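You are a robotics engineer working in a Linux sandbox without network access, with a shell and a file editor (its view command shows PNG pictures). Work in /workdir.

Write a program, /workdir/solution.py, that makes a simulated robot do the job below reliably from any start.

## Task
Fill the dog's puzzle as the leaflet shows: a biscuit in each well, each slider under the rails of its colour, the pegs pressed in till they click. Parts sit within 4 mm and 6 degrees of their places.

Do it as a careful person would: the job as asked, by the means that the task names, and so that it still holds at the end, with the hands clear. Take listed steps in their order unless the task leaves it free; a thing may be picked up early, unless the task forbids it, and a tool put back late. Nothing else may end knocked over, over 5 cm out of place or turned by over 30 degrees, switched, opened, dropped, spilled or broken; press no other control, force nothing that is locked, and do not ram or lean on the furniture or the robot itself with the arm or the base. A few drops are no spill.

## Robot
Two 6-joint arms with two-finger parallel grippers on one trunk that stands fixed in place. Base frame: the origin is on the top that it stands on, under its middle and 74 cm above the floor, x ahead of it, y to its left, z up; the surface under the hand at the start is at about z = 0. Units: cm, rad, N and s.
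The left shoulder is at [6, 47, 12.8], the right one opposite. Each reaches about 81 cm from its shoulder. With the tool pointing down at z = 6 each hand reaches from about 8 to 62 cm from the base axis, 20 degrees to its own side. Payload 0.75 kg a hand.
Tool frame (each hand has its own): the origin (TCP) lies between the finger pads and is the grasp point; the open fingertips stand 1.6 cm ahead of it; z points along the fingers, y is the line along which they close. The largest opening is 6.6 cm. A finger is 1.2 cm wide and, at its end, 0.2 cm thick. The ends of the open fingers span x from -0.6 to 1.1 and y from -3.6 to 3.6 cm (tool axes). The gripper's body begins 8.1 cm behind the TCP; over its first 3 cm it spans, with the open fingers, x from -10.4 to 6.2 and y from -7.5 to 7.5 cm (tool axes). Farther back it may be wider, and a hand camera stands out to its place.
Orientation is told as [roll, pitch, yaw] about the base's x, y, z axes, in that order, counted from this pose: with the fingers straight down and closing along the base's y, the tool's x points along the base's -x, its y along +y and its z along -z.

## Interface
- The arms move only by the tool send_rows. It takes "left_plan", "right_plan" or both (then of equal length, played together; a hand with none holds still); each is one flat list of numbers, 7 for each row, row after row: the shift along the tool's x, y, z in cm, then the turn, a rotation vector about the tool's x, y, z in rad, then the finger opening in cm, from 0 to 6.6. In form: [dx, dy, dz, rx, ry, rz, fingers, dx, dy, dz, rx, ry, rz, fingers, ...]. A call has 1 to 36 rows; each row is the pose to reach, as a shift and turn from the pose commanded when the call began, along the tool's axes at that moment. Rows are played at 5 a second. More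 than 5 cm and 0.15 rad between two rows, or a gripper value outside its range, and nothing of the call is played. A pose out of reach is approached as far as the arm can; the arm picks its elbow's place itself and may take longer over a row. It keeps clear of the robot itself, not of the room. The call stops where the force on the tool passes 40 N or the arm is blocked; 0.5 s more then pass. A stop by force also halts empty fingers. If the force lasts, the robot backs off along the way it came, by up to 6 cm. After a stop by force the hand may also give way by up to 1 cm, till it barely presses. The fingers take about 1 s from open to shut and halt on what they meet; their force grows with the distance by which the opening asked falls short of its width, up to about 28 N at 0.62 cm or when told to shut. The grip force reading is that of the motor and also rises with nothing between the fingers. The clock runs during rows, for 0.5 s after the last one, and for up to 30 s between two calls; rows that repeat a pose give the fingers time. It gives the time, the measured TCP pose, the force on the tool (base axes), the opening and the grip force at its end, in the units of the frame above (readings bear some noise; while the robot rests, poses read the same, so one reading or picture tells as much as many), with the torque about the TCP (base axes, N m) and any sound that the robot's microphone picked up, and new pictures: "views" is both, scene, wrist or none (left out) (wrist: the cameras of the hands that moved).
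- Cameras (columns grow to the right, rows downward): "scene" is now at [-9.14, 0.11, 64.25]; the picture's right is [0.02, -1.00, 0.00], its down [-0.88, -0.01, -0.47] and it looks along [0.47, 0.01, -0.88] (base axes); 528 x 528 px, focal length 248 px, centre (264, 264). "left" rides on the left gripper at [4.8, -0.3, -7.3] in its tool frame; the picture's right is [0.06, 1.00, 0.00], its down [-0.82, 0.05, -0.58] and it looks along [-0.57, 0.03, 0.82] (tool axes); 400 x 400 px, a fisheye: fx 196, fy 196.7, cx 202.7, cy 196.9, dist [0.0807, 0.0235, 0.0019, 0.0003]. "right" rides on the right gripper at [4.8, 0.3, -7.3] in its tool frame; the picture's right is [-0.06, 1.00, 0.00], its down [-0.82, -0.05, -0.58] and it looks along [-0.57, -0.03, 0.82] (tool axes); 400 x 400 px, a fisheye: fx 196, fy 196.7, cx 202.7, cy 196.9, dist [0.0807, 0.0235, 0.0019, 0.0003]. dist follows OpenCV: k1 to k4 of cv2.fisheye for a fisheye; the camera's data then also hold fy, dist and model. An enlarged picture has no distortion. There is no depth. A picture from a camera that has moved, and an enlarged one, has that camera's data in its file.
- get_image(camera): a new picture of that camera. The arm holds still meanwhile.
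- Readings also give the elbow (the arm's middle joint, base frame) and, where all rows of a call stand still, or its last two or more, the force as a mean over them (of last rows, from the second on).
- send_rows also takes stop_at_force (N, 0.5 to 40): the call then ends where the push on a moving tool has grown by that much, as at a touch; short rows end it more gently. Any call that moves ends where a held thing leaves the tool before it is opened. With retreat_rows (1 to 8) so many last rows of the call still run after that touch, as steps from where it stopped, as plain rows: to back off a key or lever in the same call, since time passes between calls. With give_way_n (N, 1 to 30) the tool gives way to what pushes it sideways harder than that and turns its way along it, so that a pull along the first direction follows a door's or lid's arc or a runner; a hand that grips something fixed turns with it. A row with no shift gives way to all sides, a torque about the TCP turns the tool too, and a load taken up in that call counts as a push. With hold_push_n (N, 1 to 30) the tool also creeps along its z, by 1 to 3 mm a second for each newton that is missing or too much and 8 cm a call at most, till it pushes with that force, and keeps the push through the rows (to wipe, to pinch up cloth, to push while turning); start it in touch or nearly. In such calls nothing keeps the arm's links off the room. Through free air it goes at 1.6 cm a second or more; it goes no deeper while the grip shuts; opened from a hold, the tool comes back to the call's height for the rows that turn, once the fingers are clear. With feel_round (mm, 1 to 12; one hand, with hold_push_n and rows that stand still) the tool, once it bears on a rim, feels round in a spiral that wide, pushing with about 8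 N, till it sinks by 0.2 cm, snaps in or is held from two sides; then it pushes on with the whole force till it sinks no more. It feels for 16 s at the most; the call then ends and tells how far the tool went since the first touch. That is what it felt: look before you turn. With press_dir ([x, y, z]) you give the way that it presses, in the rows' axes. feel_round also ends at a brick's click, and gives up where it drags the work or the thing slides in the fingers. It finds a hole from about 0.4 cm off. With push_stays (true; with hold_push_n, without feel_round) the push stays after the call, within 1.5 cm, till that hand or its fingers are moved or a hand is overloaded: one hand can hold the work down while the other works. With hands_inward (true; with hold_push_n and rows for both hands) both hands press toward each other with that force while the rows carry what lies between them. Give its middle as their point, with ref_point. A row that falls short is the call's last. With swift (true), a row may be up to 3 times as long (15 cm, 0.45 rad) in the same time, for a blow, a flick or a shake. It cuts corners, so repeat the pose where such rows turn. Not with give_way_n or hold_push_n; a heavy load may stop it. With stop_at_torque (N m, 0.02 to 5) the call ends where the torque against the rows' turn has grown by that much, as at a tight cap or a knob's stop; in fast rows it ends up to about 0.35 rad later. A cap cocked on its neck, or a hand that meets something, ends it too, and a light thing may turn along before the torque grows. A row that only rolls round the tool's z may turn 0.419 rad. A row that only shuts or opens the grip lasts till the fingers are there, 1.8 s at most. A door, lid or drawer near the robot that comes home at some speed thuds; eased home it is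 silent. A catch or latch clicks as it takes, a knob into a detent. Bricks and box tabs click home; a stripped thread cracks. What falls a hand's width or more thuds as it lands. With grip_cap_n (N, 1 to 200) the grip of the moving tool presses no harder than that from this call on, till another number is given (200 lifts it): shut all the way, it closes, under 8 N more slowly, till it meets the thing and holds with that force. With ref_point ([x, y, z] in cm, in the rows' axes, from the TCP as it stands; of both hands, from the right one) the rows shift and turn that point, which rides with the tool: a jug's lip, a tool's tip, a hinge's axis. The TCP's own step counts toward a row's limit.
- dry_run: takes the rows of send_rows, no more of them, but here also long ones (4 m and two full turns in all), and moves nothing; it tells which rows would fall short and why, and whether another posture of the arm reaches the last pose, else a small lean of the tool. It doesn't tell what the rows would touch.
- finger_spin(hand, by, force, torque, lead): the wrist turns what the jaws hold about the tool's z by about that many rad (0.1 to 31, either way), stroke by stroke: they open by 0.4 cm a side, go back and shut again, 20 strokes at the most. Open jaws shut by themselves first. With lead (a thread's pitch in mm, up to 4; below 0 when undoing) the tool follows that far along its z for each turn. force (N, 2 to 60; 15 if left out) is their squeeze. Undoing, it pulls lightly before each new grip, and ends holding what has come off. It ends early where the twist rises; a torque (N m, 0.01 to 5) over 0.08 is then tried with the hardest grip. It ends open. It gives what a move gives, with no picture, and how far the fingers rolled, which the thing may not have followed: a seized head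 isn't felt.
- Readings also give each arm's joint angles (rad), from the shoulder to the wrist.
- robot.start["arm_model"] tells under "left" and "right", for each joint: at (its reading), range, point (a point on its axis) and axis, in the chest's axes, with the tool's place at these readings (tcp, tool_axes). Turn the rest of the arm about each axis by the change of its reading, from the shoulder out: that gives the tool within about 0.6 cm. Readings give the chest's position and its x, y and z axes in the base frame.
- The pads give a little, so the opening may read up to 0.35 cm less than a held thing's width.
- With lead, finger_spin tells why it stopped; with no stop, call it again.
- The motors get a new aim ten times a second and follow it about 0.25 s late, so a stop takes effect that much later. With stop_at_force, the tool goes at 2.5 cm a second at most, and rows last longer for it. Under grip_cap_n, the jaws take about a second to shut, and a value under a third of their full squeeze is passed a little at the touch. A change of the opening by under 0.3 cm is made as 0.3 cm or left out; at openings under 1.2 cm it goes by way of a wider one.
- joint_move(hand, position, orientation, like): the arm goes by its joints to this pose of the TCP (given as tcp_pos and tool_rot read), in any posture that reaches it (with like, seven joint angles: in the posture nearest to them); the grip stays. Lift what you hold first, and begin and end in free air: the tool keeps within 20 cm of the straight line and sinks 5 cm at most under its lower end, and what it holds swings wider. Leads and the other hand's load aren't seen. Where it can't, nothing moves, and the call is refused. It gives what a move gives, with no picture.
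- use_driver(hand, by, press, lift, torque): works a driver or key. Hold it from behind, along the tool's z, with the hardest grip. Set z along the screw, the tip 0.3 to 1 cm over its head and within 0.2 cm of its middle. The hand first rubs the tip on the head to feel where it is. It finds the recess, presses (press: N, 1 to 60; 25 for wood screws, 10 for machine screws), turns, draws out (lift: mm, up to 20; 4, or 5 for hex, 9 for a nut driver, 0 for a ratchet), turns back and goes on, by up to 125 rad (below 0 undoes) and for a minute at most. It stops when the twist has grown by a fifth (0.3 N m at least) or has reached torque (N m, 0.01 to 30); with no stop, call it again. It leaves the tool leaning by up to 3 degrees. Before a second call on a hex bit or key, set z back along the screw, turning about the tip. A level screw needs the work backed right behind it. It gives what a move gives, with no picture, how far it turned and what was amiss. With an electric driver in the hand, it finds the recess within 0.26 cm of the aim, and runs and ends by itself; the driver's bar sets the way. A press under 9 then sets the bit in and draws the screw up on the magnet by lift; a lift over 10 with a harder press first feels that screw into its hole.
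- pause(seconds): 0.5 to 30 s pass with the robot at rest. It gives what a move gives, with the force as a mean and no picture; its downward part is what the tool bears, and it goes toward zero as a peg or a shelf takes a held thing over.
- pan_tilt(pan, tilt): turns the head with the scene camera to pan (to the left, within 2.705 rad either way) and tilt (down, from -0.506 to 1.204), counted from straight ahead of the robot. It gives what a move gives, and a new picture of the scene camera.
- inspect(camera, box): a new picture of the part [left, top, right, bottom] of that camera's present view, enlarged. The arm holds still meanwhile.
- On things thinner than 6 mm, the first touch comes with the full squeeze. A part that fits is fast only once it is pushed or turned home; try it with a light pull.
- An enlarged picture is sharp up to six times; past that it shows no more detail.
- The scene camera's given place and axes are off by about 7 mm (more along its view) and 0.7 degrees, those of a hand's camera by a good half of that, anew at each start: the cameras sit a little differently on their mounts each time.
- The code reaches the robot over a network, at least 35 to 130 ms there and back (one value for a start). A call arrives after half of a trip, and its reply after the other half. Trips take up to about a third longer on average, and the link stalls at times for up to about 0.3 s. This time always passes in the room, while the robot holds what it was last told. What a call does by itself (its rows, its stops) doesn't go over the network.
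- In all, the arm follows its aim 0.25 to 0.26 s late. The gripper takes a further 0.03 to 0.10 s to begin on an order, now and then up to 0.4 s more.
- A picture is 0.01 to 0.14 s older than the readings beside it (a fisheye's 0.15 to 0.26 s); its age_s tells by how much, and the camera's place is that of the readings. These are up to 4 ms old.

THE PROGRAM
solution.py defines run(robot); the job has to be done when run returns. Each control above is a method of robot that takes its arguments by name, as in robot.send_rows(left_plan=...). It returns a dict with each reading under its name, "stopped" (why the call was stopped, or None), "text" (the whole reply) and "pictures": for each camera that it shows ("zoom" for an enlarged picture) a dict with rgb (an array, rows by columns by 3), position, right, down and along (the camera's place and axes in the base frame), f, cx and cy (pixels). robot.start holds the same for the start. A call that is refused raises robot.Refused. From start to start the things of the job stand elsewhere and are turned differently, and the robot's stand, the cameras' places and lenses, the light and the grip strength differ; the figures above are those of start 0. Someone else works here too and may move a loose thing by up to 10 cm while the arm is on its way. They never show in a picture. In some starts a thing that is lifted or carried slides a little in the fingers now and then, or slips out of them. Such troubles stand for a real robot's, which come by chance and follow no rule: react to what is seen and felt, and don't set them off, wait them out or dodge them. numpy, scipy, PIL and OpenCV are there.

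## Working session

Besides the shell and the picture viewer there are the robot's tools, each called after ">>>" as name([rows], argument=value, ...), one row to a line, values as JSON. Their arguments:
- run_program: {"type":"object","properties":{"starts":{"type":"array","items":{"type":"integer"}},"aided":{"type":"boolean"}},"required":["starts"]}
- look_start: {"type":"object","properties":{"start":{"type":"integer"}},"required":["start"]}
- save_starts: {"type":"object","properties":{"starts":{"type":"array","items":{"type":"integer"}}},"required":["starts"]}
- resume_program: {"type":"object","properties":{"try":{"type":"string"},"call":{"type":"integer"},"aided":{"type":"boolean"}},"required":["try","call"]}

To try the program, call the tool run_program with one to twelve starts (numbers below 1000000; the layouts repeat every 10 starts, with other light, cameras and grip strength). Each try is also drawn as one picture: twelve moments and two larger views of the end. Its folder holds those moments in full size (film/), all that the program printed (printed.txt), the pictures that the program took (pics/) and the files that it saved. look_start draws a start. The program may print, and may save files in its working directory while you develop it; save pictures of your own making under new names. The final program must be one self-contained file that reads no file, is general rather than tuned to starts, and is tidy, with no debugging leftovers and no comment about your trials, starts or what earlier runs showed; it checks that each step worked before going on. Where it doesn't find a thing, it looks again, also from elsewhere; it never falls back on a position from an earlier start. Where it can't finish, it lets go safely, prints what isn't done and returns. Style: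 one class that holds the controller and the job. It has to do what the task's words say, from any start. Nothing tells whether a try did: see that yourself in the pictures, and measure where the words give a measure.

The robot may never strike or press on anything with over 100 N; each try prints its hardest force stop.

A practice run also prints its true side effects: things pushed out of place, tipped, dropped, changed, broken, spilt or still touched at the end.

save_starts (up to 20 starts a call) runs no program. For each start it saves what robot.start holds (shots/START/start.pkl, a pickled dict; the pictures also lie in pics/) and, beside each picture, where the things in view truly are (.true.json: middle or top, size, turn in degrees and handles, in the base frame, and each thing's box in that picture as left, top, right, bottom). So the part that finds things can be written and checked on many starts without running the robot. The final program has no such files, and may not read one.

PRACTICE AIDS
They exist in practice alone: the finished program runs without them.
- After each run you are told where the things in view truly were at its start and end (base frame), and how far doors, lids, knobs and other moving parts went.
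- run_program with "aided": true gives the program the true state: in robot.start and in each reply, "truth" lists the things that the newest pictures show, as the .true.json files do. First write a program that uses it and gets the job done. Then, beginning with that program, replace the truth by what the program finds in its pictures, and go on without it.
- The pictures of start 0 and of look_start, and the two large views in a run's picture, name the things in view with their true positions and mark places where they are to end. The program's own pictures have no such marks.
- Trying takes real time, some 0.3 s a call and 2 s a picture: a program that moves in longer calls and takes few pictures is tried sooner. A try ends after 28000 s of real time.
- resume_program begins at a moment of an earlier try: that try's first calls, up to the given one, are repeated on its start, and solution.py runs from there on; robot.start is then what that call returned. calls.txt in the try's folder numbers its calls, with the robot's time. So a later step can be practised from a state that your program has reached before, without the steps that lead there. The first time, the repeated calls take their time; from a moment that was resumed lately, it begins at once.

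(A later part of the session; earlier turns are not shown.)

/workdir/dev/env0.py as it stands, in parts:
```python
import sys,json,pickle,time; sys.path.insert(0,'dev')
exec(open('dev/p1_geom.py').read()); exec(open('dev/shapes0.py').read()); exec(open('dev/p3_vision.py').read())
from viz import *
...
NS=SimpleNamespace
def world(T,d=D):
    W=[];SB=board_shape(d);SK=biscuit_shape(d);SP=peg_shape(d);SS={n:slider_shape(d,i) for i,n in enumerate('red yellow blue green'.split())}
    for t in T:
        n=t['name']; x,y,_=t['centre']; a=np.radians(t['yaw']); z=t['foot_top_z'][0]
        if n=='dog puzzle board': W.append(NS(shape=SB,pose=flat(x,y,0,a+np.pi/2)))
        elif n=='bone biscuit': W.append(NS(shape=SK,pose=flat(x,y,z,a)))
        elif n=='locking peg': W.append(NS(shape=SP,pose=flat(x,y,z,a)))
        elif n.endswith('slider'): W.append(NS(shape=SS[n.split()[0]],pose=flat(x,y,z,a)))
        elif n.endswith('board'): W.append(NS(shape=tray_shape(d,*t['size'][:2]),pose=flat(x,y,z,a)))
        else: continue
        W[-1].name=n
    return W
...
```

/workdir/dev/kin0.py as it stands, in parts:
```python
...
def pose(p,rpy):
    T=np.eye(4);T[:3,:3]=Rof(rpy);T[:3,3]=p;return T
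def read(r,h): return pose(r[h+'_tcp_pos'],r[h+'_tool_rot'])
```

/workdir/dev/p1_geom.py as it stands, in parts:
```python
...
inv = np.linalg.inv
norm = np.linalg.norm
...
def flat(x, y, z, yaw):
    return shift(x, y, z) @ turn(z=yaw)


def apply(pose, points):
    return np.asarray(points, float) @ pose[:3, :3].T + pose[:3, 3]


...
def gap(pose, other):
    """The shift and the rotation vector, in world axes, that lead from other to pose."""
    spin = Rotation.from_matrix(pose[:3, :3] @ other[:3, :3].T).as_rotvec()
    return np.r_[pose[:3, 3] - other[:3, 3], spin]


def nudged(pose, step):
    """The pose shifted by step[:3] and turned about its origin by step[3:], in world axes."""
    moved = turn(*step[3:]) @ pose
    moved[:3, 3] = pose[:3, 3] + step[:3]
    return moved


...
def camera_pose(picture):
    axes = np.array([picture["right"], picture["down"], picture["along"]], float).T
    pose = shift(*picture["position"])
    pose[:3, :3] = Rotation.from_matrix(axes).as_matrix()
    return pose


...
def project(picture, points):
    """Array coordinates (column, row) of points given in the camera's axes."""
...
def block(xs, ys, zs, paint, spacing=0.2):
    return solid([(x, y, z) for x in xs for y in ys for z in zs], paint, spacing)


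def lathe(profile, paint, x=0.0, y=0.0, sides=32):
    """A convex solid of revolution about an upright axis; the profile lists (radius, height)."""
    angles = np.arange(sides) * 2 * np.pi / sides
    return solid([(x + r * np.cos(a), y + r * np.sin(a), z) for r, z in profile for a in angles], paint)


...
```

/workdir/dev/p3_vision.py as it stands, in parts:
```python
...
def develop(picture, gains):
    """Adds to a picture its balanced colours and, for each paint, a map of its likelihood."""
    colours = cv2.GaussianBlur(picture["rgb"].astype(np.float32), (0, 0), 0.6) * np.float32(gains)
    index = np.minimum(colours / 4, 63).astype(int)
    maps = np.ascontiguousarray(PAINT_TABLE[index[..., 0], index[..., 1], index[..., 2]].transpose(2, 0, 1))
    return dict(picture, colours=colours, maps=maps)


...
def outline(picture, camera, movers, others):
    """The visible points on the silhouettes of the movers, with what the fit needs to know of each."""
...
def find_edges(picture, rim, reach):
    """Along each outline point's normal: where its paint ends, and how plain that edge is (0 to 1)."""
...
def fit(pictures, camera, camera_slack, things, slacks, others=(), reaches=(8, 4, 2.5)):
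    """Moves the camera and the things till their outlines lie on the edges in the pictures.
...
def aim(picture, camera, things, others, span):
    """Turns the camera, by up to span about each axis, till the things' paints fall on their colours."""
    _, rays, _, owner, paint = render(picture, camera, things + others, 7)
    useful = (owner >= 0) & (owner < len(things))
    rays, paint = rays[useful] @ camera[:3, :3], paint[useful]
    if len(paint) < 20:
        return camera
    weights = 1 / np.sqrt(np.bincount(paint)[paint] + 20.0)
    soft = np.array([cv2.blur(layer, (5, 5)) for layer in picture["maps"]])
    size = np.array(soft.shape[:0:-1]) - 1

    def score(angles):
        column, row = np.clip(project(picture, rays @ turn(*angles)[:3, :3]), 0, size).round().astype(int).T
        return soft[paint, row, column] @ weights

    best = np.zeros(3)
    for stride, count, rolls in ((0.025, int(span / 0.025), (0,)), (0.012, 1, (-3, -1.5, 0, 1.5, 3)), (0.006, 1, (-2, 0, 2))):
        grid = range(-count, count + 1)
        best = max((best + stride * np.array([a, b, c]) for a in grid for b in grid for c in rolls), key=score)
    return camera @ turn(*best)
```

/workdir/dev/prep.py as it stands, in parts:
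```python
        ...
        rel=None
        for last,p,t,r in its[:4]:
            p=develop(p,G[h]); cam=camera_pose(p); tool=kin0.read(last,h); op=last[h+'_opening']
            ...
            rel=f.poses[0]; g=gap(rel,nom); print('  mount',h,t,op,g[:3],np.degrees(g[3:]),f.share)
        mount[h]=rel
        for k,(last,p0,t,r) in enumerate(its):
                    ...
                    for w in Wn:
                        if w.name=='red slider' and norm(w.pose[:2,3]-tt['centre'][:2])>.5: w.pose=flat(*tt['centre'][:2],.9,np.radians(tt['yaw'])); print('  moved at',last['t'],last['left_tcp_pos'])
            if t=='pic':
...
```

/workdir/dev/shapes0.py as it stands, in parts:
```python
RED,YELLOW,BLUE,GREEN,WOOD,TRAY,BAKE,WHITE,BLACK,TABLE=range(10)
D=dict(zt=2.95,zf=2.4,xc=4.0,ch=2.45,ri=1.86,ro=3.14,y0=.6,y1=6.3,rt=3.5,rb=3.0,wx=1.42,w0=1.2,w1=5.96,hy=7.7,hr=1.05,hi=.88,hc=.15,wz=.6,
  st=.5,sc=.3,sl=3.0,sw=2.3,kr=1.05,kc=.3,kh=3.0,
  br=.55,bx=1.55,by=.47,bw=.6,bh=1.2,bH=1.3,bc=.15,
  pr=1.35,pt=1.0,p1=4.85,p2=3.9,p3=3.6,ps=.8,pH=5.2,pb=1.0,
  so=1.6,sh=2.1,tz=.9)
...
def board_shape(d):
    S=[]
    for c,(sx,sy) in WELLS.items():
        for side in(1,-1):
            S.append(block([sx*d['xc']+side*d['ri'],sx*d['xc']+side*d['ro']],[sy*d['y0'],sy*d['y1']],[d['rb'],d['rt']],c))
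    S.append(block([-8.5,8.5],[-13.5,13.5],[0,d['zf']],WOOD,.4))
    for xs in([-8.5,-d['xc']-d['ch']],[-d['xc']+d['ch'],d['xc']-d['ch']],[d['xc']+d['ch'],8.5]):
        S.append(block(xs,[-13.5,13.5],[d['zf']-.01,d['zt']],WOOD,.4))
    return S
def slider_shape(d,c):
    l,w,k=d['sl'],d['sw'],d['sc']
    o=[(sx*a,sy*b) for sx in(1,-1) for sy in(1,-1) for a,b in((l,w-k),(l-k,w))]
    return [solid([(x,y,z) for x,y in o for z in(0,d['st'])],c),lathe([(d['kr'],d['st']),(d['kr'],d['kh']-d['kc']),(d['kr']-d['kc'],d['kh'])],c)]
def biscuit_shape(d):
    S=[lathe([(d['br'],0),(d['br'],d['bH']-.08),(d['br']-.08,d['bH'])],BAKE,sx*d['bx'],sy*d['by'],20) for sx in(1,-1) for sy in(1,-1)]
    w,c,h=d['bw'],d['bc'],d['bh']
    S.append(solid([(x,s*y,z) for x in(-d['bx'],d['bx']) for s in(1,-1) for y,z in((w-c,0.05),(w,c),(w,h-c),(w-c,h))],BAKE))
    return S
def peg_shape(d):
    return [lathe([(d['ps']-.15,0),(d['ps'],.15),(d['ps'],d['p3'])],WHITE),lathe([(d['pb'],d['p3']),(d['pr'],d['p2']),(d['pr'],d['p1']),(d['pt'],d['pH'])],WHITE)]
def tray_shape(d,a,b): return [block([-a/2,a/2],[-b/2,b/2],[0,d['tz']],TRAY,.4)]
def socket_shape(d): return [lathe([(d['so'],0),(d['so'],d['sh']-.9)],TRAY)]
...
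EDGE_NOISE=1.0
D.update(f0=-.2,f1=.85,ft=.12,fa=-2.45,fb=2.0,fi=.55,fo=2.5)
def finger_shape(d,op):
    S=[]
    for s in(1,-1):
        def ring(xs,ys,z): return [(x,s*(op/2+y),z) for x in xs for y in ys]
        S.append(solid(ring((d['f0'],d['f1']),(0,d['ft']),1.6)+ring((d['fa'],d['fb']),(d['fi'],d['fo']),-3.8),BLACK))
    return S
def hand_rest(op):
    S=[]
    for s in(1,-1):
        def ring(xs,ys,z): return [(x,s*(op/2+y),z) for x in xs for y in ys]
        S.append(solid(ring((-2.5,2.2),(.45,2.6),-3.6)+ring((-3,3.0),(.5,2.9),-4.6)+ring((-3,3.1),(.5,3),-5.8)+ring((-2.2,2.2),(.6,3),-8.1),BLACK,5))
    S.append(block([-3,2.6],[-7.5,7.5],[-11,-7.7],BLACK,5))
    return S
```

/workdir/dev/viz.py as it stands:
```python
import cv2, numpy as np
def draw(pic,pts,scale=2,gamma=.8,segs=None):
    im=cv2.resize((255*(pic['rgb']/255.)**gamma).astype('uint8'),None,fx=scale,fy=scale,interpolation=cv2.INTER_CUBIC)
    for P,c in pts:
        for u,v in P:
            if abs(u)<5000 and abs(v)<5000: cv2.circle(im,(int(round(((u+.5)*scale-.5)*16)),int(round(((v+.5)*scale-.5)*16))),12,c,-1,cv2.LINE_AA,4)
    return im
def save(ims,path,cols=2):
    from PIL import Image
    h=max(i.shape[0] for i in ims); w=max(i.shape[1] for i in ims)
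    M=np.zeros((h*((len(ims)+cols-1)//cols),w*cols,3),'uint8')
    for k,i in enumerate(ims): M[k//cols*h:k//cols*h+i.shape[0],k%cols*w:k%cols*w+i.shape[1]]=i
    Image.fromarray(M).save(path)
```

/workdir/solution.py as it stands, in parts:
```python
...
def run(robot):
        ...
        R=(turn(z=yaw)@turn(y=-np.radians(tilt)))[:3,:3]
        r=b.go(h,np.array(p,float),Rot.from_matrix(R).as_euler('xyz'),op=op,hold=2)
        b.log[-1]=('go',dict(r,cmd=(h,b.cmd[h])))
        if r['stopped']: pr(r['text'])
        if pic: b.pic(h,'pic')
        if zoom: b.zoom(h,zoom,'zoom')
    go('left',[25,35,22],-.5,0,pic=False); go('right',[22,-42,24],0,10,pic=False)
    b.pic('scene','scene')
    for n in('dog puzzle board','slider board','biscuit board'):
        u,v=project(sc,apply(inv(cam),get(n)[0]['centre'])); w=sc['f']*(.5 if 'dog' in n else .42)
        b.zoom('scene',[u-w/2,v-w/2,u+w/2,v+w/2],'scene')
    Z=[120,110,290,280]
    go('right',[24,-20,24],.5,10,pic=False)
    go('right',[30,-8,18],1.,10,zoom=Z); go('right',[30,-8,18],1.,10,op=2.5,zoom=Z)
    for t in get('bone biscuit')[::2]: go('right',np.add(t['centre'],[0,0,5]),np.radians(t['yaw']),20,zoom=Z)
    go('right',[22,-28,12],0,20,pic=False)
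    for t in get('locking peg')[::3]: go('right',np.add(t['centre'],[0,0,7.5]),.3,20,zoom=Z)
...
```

View /tmp/a.png

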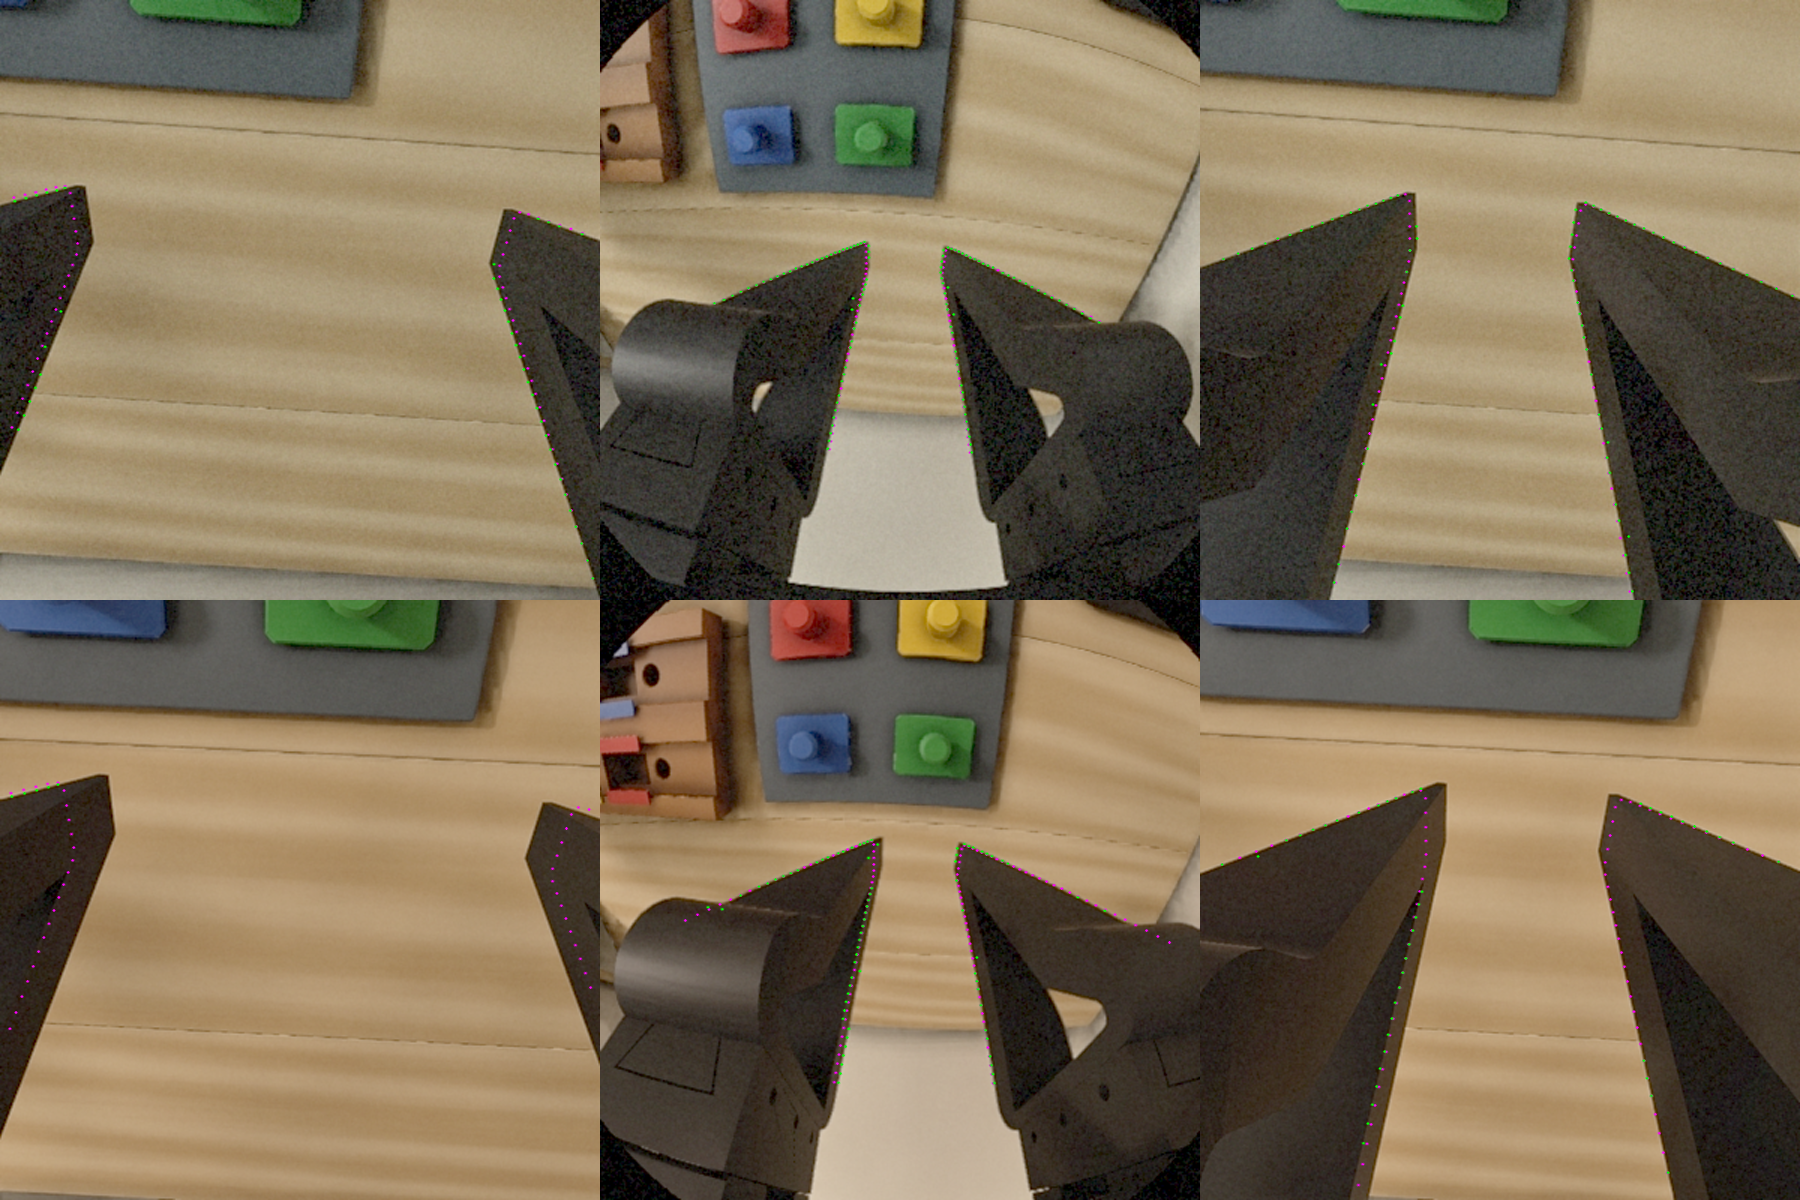

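```bash
cd /workdir; python - <<'E'
s=open('dev/p3_vision.py').read()
s=s.replace('''    return dict(picture, colours=colours, maps=maps)''','''    maps[BLACK] = -0.9 * np.log(colours.mean(-1) + 10)
    return dict(picture, colours=colours, maps=maps)''')
s=s.replace('''useful = (owner >= 0) & (owner < len(things))''','''useful = (owner >= 0) & (owner < len(things)) & (paint != BLACK)''')
open('dev/p3_vision.py','w').write(s)
E
cat > dev/bundle.py <<'E'
from scipy.spatial import cKDTree
def signed(pic,cam,things,others,obs,obs_owner=None):
    rim=outline(pic,cam,things,others)
    d,i=cKDTree(np.c_[rim.pixel,rim.normal*6]).query(obs)
    return ((rim.pixel[i]-obs[:,:2])*rim.normal[i]).sum(1),d
def observe(pic,cam,things,others,reach=3,thr=.3):
    rim=outline(pic,cam,things,others); e,pl=find_edges(pic,rim,reach); k=pl>thr
    return NS(obs=np.c_[e,rim.normal*6][k],w=rim.weight[k],world=np.array([apply(things[o].pose,l) for o,l in zip(rim.owner[k],rim.local[k])]).reshape(-1,3),n=rim.normal[k],owner=rim.owner[k],paint=rim.paint[k],miss=((rim.pixel-e)*rim.normal).sum(1)[k])
def slope_of(pic,cam,o):
    probes=o.world[:,None]+np.r_[np.zeros((1,3)),.01*np.eye(3)]
    a=(project(pic,apply(inv(cam),probes))*o.n[:,None]).sum(2); return (a[:,1:]-a[:,:1])/.01
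E
cat > /tmp/t3.py <<'E'
exec(open('dev/env0.py').read()); exec(open('dev/bundle.py').read())
O=pickle.load(open('dev/views.pkl','rb'))
G=[]
for run,o in O.items():
    for h in('right','left'):
        V=[v for v in o['V'] if v['h']==h][:4]
        P=[develop(v['pic'],o['G'][h]) for v in V]
        nom=inv(V[0]['nomcam'])@kin0.read(V[0]['read'],h)
        f=fit(P[:1],np.eye(4),[0]*6,[NS(shape=finger_shape(D,6.6),pose=nom)],[[.4,.4,.4,.007,.007,.007]],[NS(shape=hand_rest(6.6),pose=nom)],(20,12,6,3))
        G.append(NS(run=run,h=h,P=P,op=[v['op'] for v in V],nom=nom,rel=f.poses[0]))
        print(run,h,gap(f.poses[0],nom)[:3],f.share,G[-1].op)
D['g0']=0; D['eb']=0
keys='f0 f1 ft fa fb fi fo g0 eb'.split()
def th(d,g,op): return [NS(shape=finger_shape(d,op+d['g0']),pose=g.rel)],[NS(shape=hand_rest(op),pose=g.rel)]
for it in range(6):
    n=len(keys)+6*len(G); A=np.zeros((n,n)); b=np.zeros(n); R=[]
    for gi,g in enumerate(G):
        for p,op in zip(g.P,g.op):
            T,oth=th(D,g,op); o=observe(p,np.eye(4),T,oth,6 if it<3 else 3); s=slope_of(p,np.eye(4),o)
            r=o.miss+D['eb']; J=np.zeros((len(r),n)); r0,_=signed(p,np.eye(4),T,oth,o.obs)
            for k,key in enumerate(keys):
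                if key=='eb': J[:,k]=1; continue
                d=dict(D); d[key]+=.004; r1,dd=signed(p,np.eye(4),*th(d,g,op),o.obs); J[:,k]=np.clip((r1-r0)/.004,-150,150)
            J[:,len(keys)+6*gi:][:,:6]=np.c_[s,np.cross(o.world-g.rel[:3,3],s)]
            w=o.w**2/(1+(r/(2 if it<3 else .7))**2)**2
            A+=J.T@(J*w[:,None]); b-=J.T@(w*r); R+=list(r)
        sl=np.array([.4,.4,.4,.007,.007,.007]); i=len(keys)+6*gi+np.arange(6); A[i,i]+=1/sl**2; b[i]-=gap(g.rel,g.nom)/sl**2
    A[range(len(keys)),range(len(keys))]+=1/.15**2
    x=np.linalg.solve(A,b)
    for k,key in enumerate(keys): D[key]+=x[k]
    for gi,g in enumerate(G): g.rel=nudged(g.rel,x[len(keys)+6*gi:][:6])
    print(it,np.median(np.abs(R)),{k:round(D[k],3) for k in keys})
for g in G:
    e=gap(g.rel,g.nom); print(g.run,g.h,e[:3],np.degrees(e[3:]),'cam in tool',inv(g.rel)[:3,3],inv(g.nom)[:3,3])
ims=[]
for g in G[4:6]:
    for p,op in list(zip(g.P,g.op))[1:]:
        T,oth=th(D,g,op); rim=outline(p,np.eye(4),T,oth); e,pl=find_edges(p,rim,3)
        ims.append(draw(p,[(rim.pixel,(255,0,255)),(e[pl>.25],(0,255,0))],500/p['rgb'].shape[0],gamma=.5))
save(ims,'/tmp/a.png',3)
E
time python /tmp/t3.py
```

```text
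007_start3 right [ 0.245  0.148 -0.248] [0.907] [6.6, 6.6, 2.48, 2.48]
007_start3 left [-0.027  0.766 -0.999] [0.894] [6.6, 6.6, 2.47, 2.47]
007_start9 right [-0.188 -0.007 -0.356] [0.855] [6.61, 6.61, 2.49, 2.49]
007_start9 left [ 0.102  0.367 -0.161] [0.893] [6.61, 6.61, 2.55, 2.55]
007_start14 right [-0.143  0.33  -1.013] [0.84] [6.6, 6.6, 2.48, 2.48]
007_start14 left [ 0.506  0.328 -0.421] [0.906] [6.6, 6.6, 2.47, 2.47]
007_start27 right [ 0.641  0.286 -0.724] [0.823] [6.6, 6.6, 2.52, 2.52]
007_start27 left [-0.769 -0.056 -1.091] [0.885] [6.6, 6.6, 2.54, 2.54]
0 0.7227343991398882 {'f0': np.float64(-0.212), 'f1': np.float64(0.795), 'ft': np.float64(0.175), 'fa': np.float64(-2.17), 'fb': np.float64(1.881), 'fi': np.float64(0.553), 'fo': np.float64(2.557), 'g0': np.float64(-0.02), 'eb': np.float64(-0.14)}
1 0.21082691103220047 {'f0': np.float64(-0.197), 'f1': np.float64(0.812), 'ft': np.float64(0.155), 'fa': np.float64(-2.139), 'fb': np.float64(1.884), 'fi': np.float64(0.547), 'fo': np.float64(2.577), 'g0': np.float64(-0.027), 'eb': np.float64(-0.179)}
2 0.15611470375088818 {'f0': np.float64(-0.183), 'f1': np.float64(0.825), 'ft': np.float64(0.159), 'fa': np.float64(-2.127), 'fb': np.float64(1.896), 'fi': np.float64(0.547), 'fo': np.float64(2.58), 'g0': np.float64(-0.028), 'eb': np.float64(-0.186)}
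3 0.1548872445837702 {'f0': np.float64(-0.173), 'f1': np.float64(0.835), 'ft': np.float64(0.159), 'fa': np.float64(-2.117), 'fb': np.float64(1.907), 'fi': np.float64(0.547), 'fo': np.float64(2.578), 'g0': np.float64(-0.028), 'eb': np.float64(-0.191)}
4 0.15267339194932406 {'f0': np.float64(-0.165), 'f1': np.float64(0.843), 'ft': np.float64(0.159), 'fa': np.float64(-2.11), 'fb': np.float64(1.915), 'fi': np.float64(0.548), 'fo': np.float64(2.577), 'g0': np.float64(-0.028), 'eb': np.float64(-0.194)}
5 0.150990474242239 {'f0': np.float64(-0.159), 'f1': np.float64(0.849), 'ft': np.float64(0.159), 'fa': np.float64(-2.103), 'fb': np.float64(1.921), 'fi': np.float64(0.548), 'fo': np.float64(2.578), 'g0': np.float64(-0.028), 'eb': np.float64(-0.196)}
007_start3 right [ 0.263 -0.011  0.165] [ 0.632  0.126 -0.04 ] cam in tool [ 5.072  0.166 -7.48 ] [ 4.889  0.398 -7.394]
007_start3 left [-0.037  0.667 -0.704] [-0.11   0.076 -0.118] cam in tool [ 4.798 -0.262 -6.374] [ 4.668 -0.302 -7.324]
007_start9 right [-0.178 -0.164  0.08 ] [ 0.102  0.196 -0.166] cam in tool [ 4.81   0.415 -7.544] [ 4.897  0.212 -7.393]
007_start9 left [0.107 0.219 0.319] [-0.613  0.307  0.126] cam in tool [ 4.991 -0.312 -7.504] [ 4.712 -0.237 -7.315]
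007_start14 right [-0.138  0.216 -0.687] [-0.151  0.18   0.108] cam in tool [ 4.681  0.462 -6.728] [ 4.927  0.313 -7.402]
007_start14 left [ 0.521  0.194 -0.04 ] [-0.106  0.054  0.298] cam in tool [ 4.767 -0.782 -7.186] [ 4.678 -0.264 -7.319]
007_start27 right [ 0.676  0.177 -0.419] [0.176 0.147 0.138] cam in tool [ 4.823 -0.194 -6.93 ] [ 4.859  0.463 -7.389]
007_start27 left [-0.781 -0.206 -0.72 ] [ 0.116 -0.3    0.255] cam in tool [ 4.164  0.425 -6.863] [ 4.683 -0.349 -7.342]
real	0m15.053s
user	0m14.792s
sys	0m0.373s
```

View /tmp/a.png

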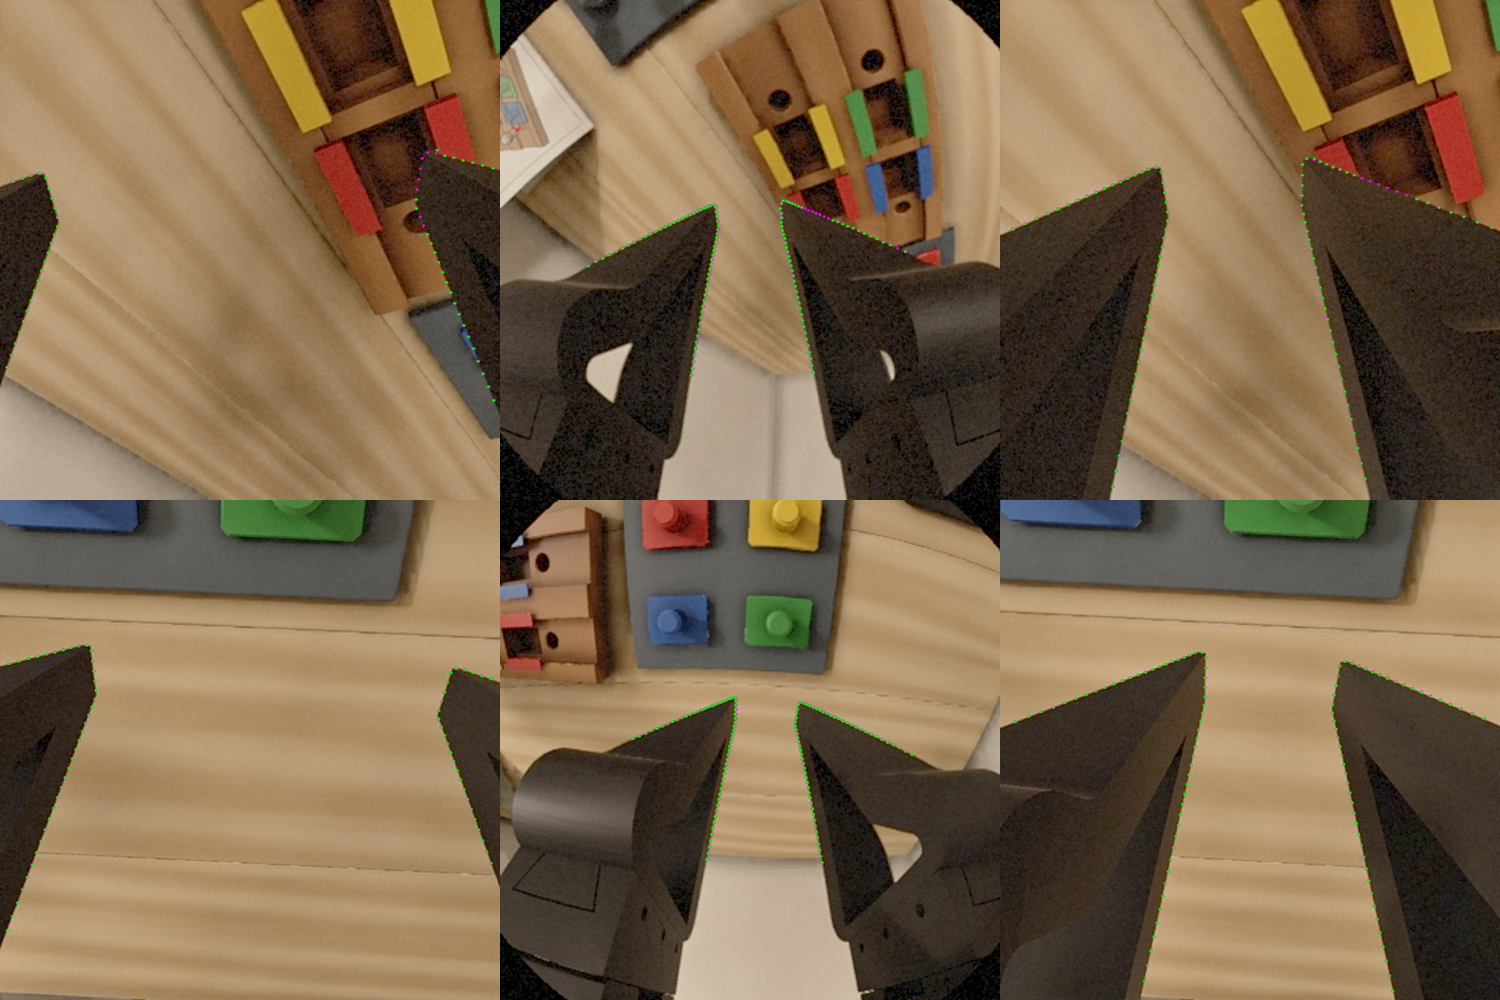

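```bash
cd /workdir; python - <<'E'
s=open('dev/shapes0.py').read()
s=s.replace("D.update(f0=-.2,f1=.85,ft=.12,fa=-2.45,fb=2.0,fi=.55,fo=2.5)","D.update(f0=-.16,f1=.85,ft=.16,fa=-2.1,fb=1.92,fi=.55,fo=2.58,hd=.95,BX=8.5,BY=13.5,bb=.6)")
s=s.replace('''    S.append(block([-8.5,8.5],[-13.5,13.5],[0,d['zf']],WOOD,.4))
    for xs in([-8.5,-d['xc']-d['ch']],[-d['xc']+d['ch'],d['xc']-d['ch']],[d['xc']+d['ch'],8.5]):
        S.append(block(xs,[-13.5,13.5],[d['zf']-.01,d['zt']],WOOD,.4))
''','''        S.append(lathe([(d['hd'],d['zf']),(d['hd'],d['zf']+.01)],BLACK,sx*d['xc'],sy*d['hy']))
        S.append(block([sx*d['xc']-d['wx'],sx*d['xc']+d['wx']],[sy*d['w0'],sy*d['w1']],[d['zf'],d['zf']+.01],BLACK))
    X,Y=d['BX'],d['BY']
    S.append(block([-X,X],[-Y,Y],[0,d['zf']],WOOD,.4))
    for xs in([-X,-d['xc']-d['ch']],[-d['xc']+d['ch'],d['xc']-d['ch']],[d['xc']+d['ch'],X]):
        S.append(block(xs,[-Y,Y],[d['zf']-.01,d['zt']],WOOD,.4))
    S.append(block([-X+1,X-1],[-d['bb'],d['bb']],[d['zf']-.01,d['zt']],WOOD,.4))
''')
open('dev/shapes0.py','w').write(s)
s=open('dev/env0.py').read()
s=s.replace("""        elif n=='locking peg': W.append(NS(shape=SP,pose=flat(x,y,z,a)))""","""        elif n=='locking peg': W.append(NS(shape=SP+socket_shape(d),pose=flat(x,y,z,a)))""")
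s+='''
def shape_of(n,d,size=None):
    if n=='dog puzzle board': return board_shape(d)
    if n=='bone biscuit': return biscuit_shape(d)
    if n=='locking peg': return peg_shape(d)+socket_shape(d)
    if n.endswith('slider'): return slider_shape(d,'red yellow blue green'.split().index(n.split()[0]))
    return tray_shape(d,*size)
'''
open('dev/env0.py','w').write(s)
s=open('dev/prep.py').read()
a=s.index("        for last,p,t,r in its[:4]:"); b=s.index("        mount[h]=rel")
s=s[:a]+'''        last=its[0][0]; P=[develop(i[1],G[h]) for i in its[:2]]; nom=inv(camera_pose(P[0]))@kin0.read(last,h)
        f=fit(P[:1],np.eye(4),[0]*6,[NS(shape=finger_shape(D,6.57),pose=nom)],[[.4,.4,.4,.007,.007,.007]],[NS(shape=hand_rest(6.6),pose=nom)],(20,12,6,3))
        rel=f.poses[0]
        f=fit(P,np.eye(4),[0]*6,[NS(shape=finger_shape(D,6.57),pose=rel)],[[.4,.4,.4,.007,.007,.007]],[NS(shape=hand_rest(6.6),pose=nom)],(4,3))
        print('  mount',h,inv(rel)[:3,3],inv(f.poses[0])[:3,3],f.share); rel=f.poses[0]
'''+s[b:]
s=s.replace("; print('  moved at',last['t'],last['left_tcp_pos'])","")
open('dev/prep.py','w').write(s)
E
python dev/prep.py
cat > /tmp/t4.py <<'E'
exec(open('dev/env0.py').read()); exec(open('dev/bundle.py').read())
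import os
if os.path.exists('dev/D.pkl'): D.update(pickle.load(open('dev/D.pkl','rb')))
O=pickle.load(open('dev/views.pkl','rb'))
ims=[]
run=sys.argv[1]; o=O[run]; W=world(o['truth'],D)
V=[v for v in o['V'] if v['h']!='scene']
for k in eval(sys.argv[2]):
    v=V[k]; p=develop(v['pic'],o['G'][v['h']])
    for w,q in zip(W,v['W']): w.pose=q
    hand=[NS(shape=finger_shape(D,v['op']-.15)+hand_rest(v['op']-.15),pose=v['cam']@v['rel'])]
    rim=outline(p,v['cam'],W,hand); e,pl=find_edges(p,rim,3)
    ims.append(draw(p,[(rim.pixel,(255,0,255)),(e[pl>.25],(0,255,0))],640/p['rgb'].shape[0],gamma=.6))
save(ims,'/tmp/a.png',3)
for run,o in O.items(): print(run,[round(v['share'],2) for v in o['V'] if v['h']!='scene' and v['t']=='pic'])
E
python /tmp/t4.py 007_start9 "[12,13,14,15,-2,-1]"
```

```text
007_start3 scene [ 0.453 -0.031 -1.511] [ 0.393 -0.633 -0.619] [0.84 0.87 0.86 0.81 0.99 0.79 0.92 0.8  1.   0.71 0.72 0.67 0.77 0.56 0.89]
  mount right [ 5.044  0.16  -7.45 ] [ 5.075  0.179 -7.448] [0.991]
  mount left [ 4.798 -0.275 -6.318] [ 4.797 -0.272 -6.35 ] [1.]
007_start9 scene [-1.23  -0.205  0.761] [ 0.726 -1.173  0.178] [0.83 0.9  0.92 0.89 0.94 0.87 0.92 0.82 0.94 0.71 0.71 0.75 0.74 0.93 0.71]
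  mount right [ 4.794  0.402 -7.481] [ 4.799  0.426 -7.49 ] [0.972]
  mount left [ 5.002 -0.341 -7.402] [ 4.99  -0.326 -7.459] [1.]
007_start14 scene [-1.198 -0.099  0.487] [ 0.466 -0.896  0.01 ] [0.76 0.82 0.87 0.8  0.98 0.83 0.87 0.84 0.96 0.65 0.66 0.63 0.63 0.47 0.54]
  mount right [ 4.68   0.464 -6.686] [ 4.68   0.489 -6.705] [0.895]
  mount left [ 4.764 -0.788 -7.117] [ 4.766 -0.801 -7.152] [0.993]
007_start27 scene [-0.738  0.451 -0.135] [ 0.02  -0.356 -0.091] [0.8  0.81 0.79 0.81 0.97 0.73 0.76 0.78 0.89 0.66 0.64 0.64 0.66 0.67 0.7 ]
  mount right [ 4.801 -0.192 -6.885] [ 4.816 -0.181 -6.912] [0.935]
  mount left [ 4.15   0.446 -6.823] [ 4.156  0.441 -6.842] [0.993]
007_start3 [np.float64(0.73), np.float64(0.73), np.float64(0.68), np.float64(0.76), np.float64(0.69), np.float64(0.8), np.float64(0.74), np.float64(0.76), np.float64(0.83), np.float64(0.82), np.float64(0.88), np.float64(0.87), np.float64(0.72), np.float64(0.63), np.float64(0.59), np.float64(0.61), np.float64(0.67), np.float64(0.65)]
007_start9 [np.float64(0.75), np.float64(0.8), np.float64(0.83), np.float64(0.69), np.float64(0.79), np.float64(0.8), np.float64(0.87), np.float64(0.77), np.float64(0.84), np.float64(0.79), np.float64(0.9), np.float64(0.9), np.float64(0.73), np.float64(0.73), np.float64(0.68), np.float64(0.64), np.float64(0.74), np.float64(0.68)]
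007_start14 [np.float64(0.77), np.float64(0.76), np.float64(0.67), np.float64(0.77), np.float64(0.67), np.float64(0.77), np.float64(0.69), np.float64(0.72), np.float64(0.72), np.float64(0.74), np.float64(0.91), np.float64(0.9), np.float64(0.78), np.float64(0.68), np.float64(0.66), np.float64(0.69), np.float64(0.7), np.float64(0.72)]
007_start27 [np.float64(0.8), np.float64(0.77), np.float64(0.7), np.float64(0.62), np.float64(0.66), np.float64(0.77), np.float64(0.79), np.float64(0.79), np.float64(0.84), np.float64(0.78), np.float64(0.93), np.float64(0.89), np.float64(0.7), np.float64(0.63), np.float64(0.3), np.float64(0.59), np.float64(0.36), np.float64(0.63)]
```

View /tmp/a.png

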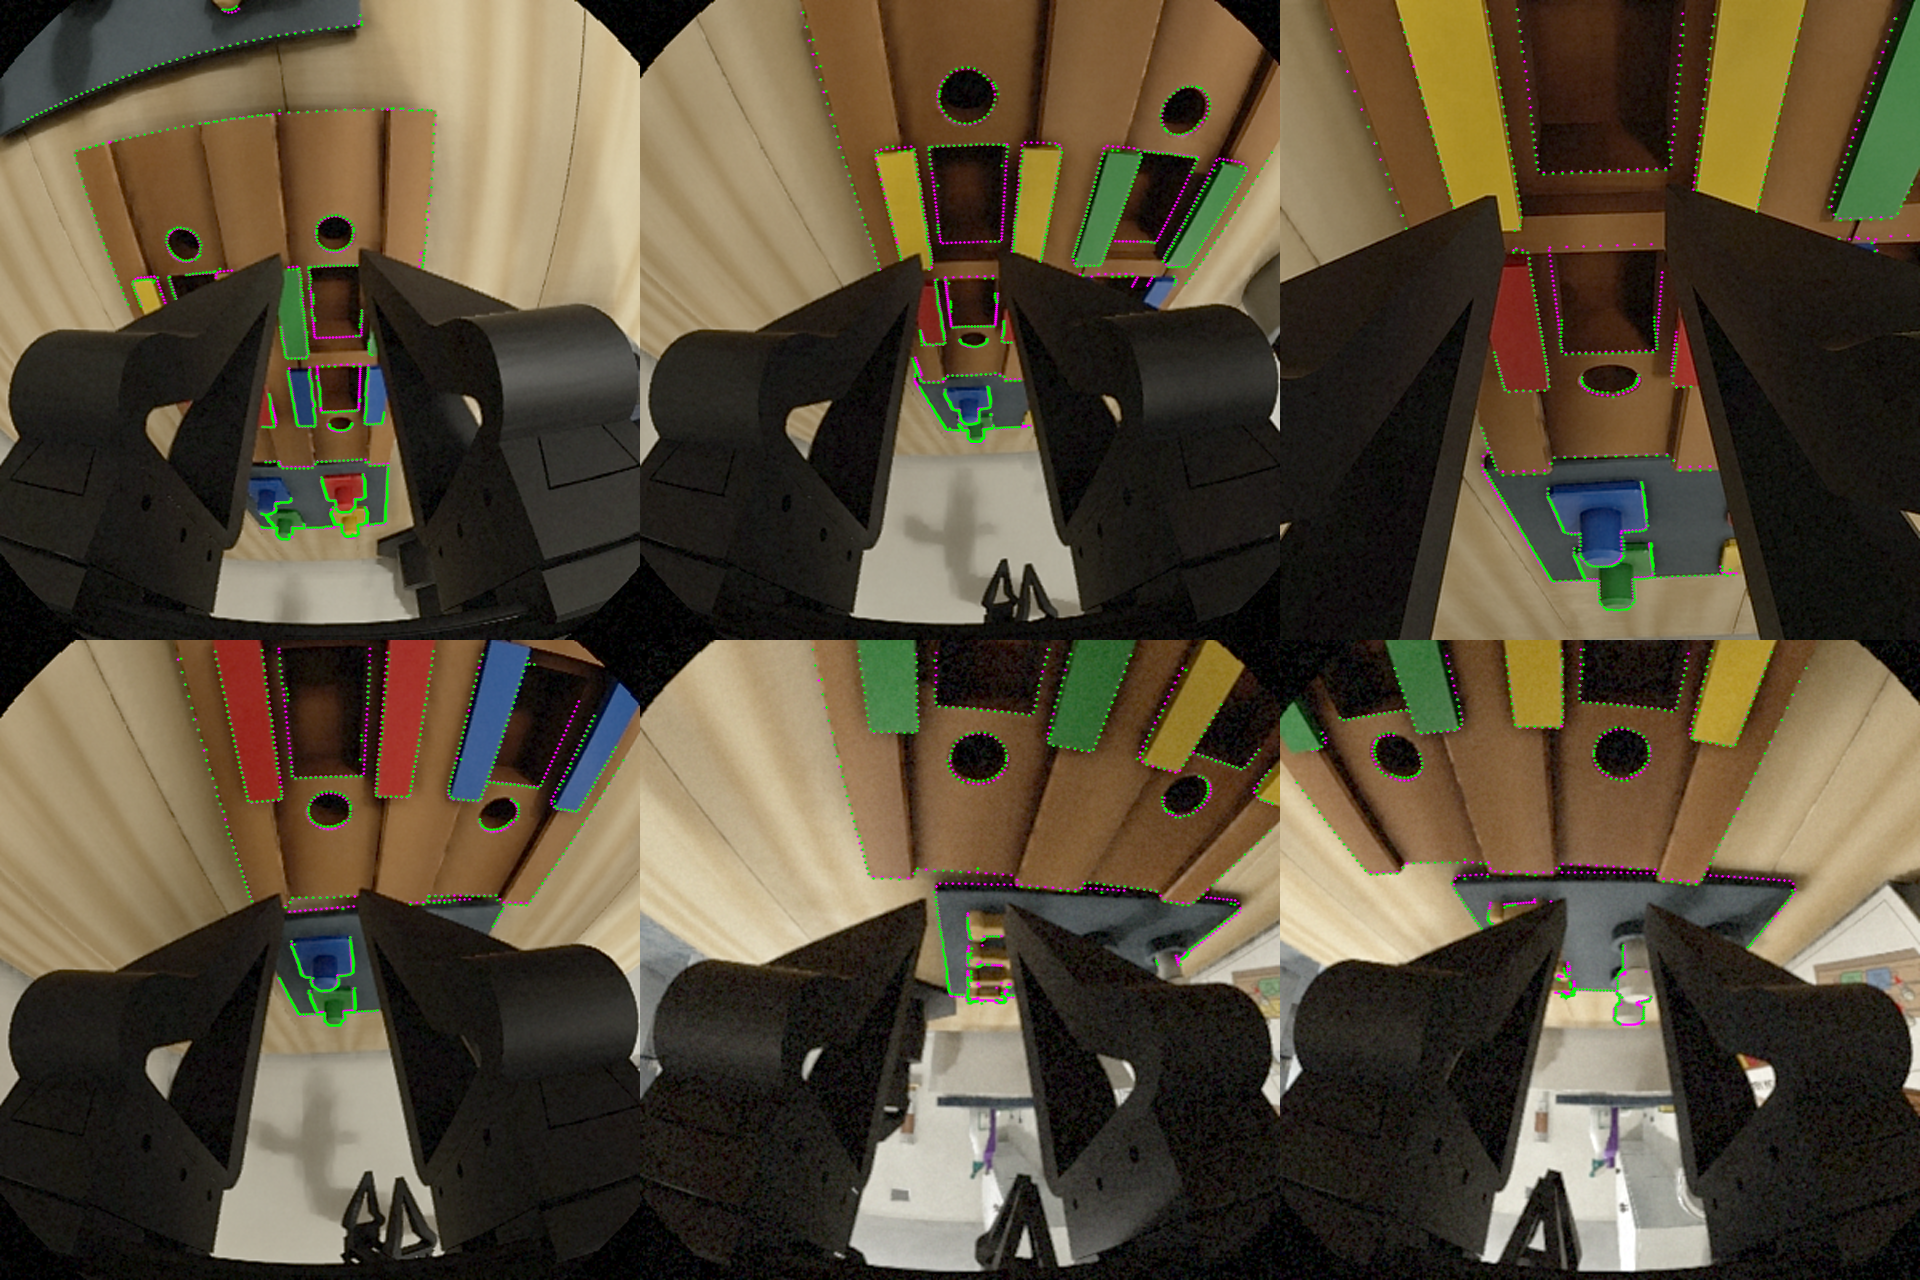

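```bash
cd /workdir; cat > /tmp/t5.py <<'E'
exec(open('dev/env0.py').read()); exec(open('dev/bundle.py').read())
import os
if os.path.exists('dev/D.pkl'): D.update(pickle.load(open('dev/D.pkl','rb')))
O=pickle.load(open('dev/views.pkl','rb'))
KEYS={'dog':'zt zf xc ri ro y0 y1 rb wx w0 w1 hy hd'.split(),'slider':'st sc kr kc sl sw kh'.split(),'bone':'br bx by bw bh bH'.split(),'peg':'pr pt p1 p2 p3 pb ps so sh pH'.split()}
keys=sum(KEYS.values(),[])
def kind(n): return 'dog' if 'dog' in n else 'slider' if n.endswith('slider') else 'bone' if 'bone' in n else 'peg' if 'peg' in n else None
D.setdefault('eb',0)
groups={}
for run,o in O.items():
    o['W']=world(o['truth'],D); o['size']=[ (20,19) if w.name=='slider board' else (20,22) for w in o['W']]
    sz={t['name']:t['size'][:2] for t in o['truth']}; o['size']=[sz[w.name] for w in o['W']]
    o['dp']=np.zeros((len(o['W']),6))
    for v in o['V']:
        if v['h']!='scene' and v['share']<.55: continue
        v['p']=develop(v['pic'],o['G'][v['h']]); groups.setdefault((run,v['grp']),[]).append(v)
cams={g:vs[0]['cam'] for g,vs in groups.items()}
nk=len(keys)+1; runs=list(O); off={r:nk+45*i for i,r in enumerate(runs)}; n0=nk+45*len(runs); n=n0+6*len(groups)
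for it in range(4):
    A=np.zeros((n,n)); b=np.zeros(n); R=[]
    SH={}
    def shp(n_,size,key=None):
        if (n_,key) not in SH:
            d=dict(D)
            if key: d[key]+=.004
            SH[n_,key]=shape_of(n_,d,size)
        return SH[n_,key]
    for gi,(g,vs) in enumerate(groups.items()):
        o=O[g[0]]; cam=cams[g]
        for v in vs:
            p=v['p']; W=[NS(shape=shp(w.name,s),pose=nudged(q,dp),name=w.name) for w,s,q,dp in zip(o['W'],o['size'],v['W'],o['dp'])]
            hand=[] if v['h']=='scene' else [NS(shape=finger_shape(D,v['op']-.15)+hand_rest(v['op']-.15),pose=cam@v['rel'])]
            ob=observe(p,cam,W,hand,3)
            s=slope_of(p,cam,ob); r=ob.miss+0; J=np.zeros((len(r),n))
            for i,w in enumerate(W):
                m=ob.owner==i
                if m.sum()==0: continue
                J[m,off[g[0]]+3*i:off[g[0]]+3*i+3]=np.c_[s[m,:2],np.cross(ob.world[m]-w.pose[:3,3],s[m])[:,2]]
                if m.sum()<15 or kind(w.name) is None: continue
                r0,d0=signed(p,cam,[w],[],ob.obs[m])
                for key in KEYS[kind(w.name)]:
                    r1,d1=signed(p,cam,[NS(shape=shp(w.name,None,key),pose=w.pose)],[],ob.obs[m]); j=(r1-r0)/.004
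                    J[m,keys.index(key)]=np.where(np.abs(j)<2*norm(s[m],axis=1)+1,j,0)
            J[:,n0+6*gi:][:,:6]=-np.c_[s,np.cross(ob.world-cam[:3,3],s)]
            w=ob.w**2/(1+(r/.8)**2)**2
            u=np.flatnonzero(np.abs(J).sum(0)); J=J[:,u]
            A[np.ix_(u,u)]+=J.T@(J*w[:,None]); b[u]-=J.T@(w*r); R+=list(r)
    pr=np.r_[[.2]*nk,np.tile([.03,.03,.005],15*len(runs)),[1]*(n-n0)]; A[range(n),range(n)]+=1/pr**2
    for r_ in runs: b[off[r_]:off[r_]+45]-=(O[r_]['dp'][:,[0,1,5]]/np.array([.03,.03,.005])**2).ravel()
    x=np.linalg.solve(A,b)
    for k,key in enumerate(keys): D[key]=float(D[key]+x[k])
    for r_ in runs: O[r_]['dp'][:,[0,1,5]]+=x[off[r_]:off[r_]+45].reshape(-1,3)
    for gi,g in enumerate(groups): cams[g]=nudged(cams[g],x[n0+6*gi:][:6])
    print(it,np.median(np.abs(R)),{k:round(D[k],3) for k in keys},flush=True)
pickle.dump(D,open('dev/D1.pkl','wb'))
E
time python /tmp/t5.py
```

```text
Traceback (most recent call last):
  File "/tmp/t5.py", line 33, in <module>
    ob=observe(p,cam,W,hand,3)
  File "<string>", line 7, in observe
  File "<string>", line 99, in find_edges
  File "<string>", line 102, in sample
cv2.error: OpenCV(4.12.0) /io/opencv/modules/imgproc/src/imgwarp.cpp:1703: error: (-215:Assertion failed) !_map1.empty() in function 'remap'


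real	0m7.421s
user	0m7.383s
sys	0m1.228s
```

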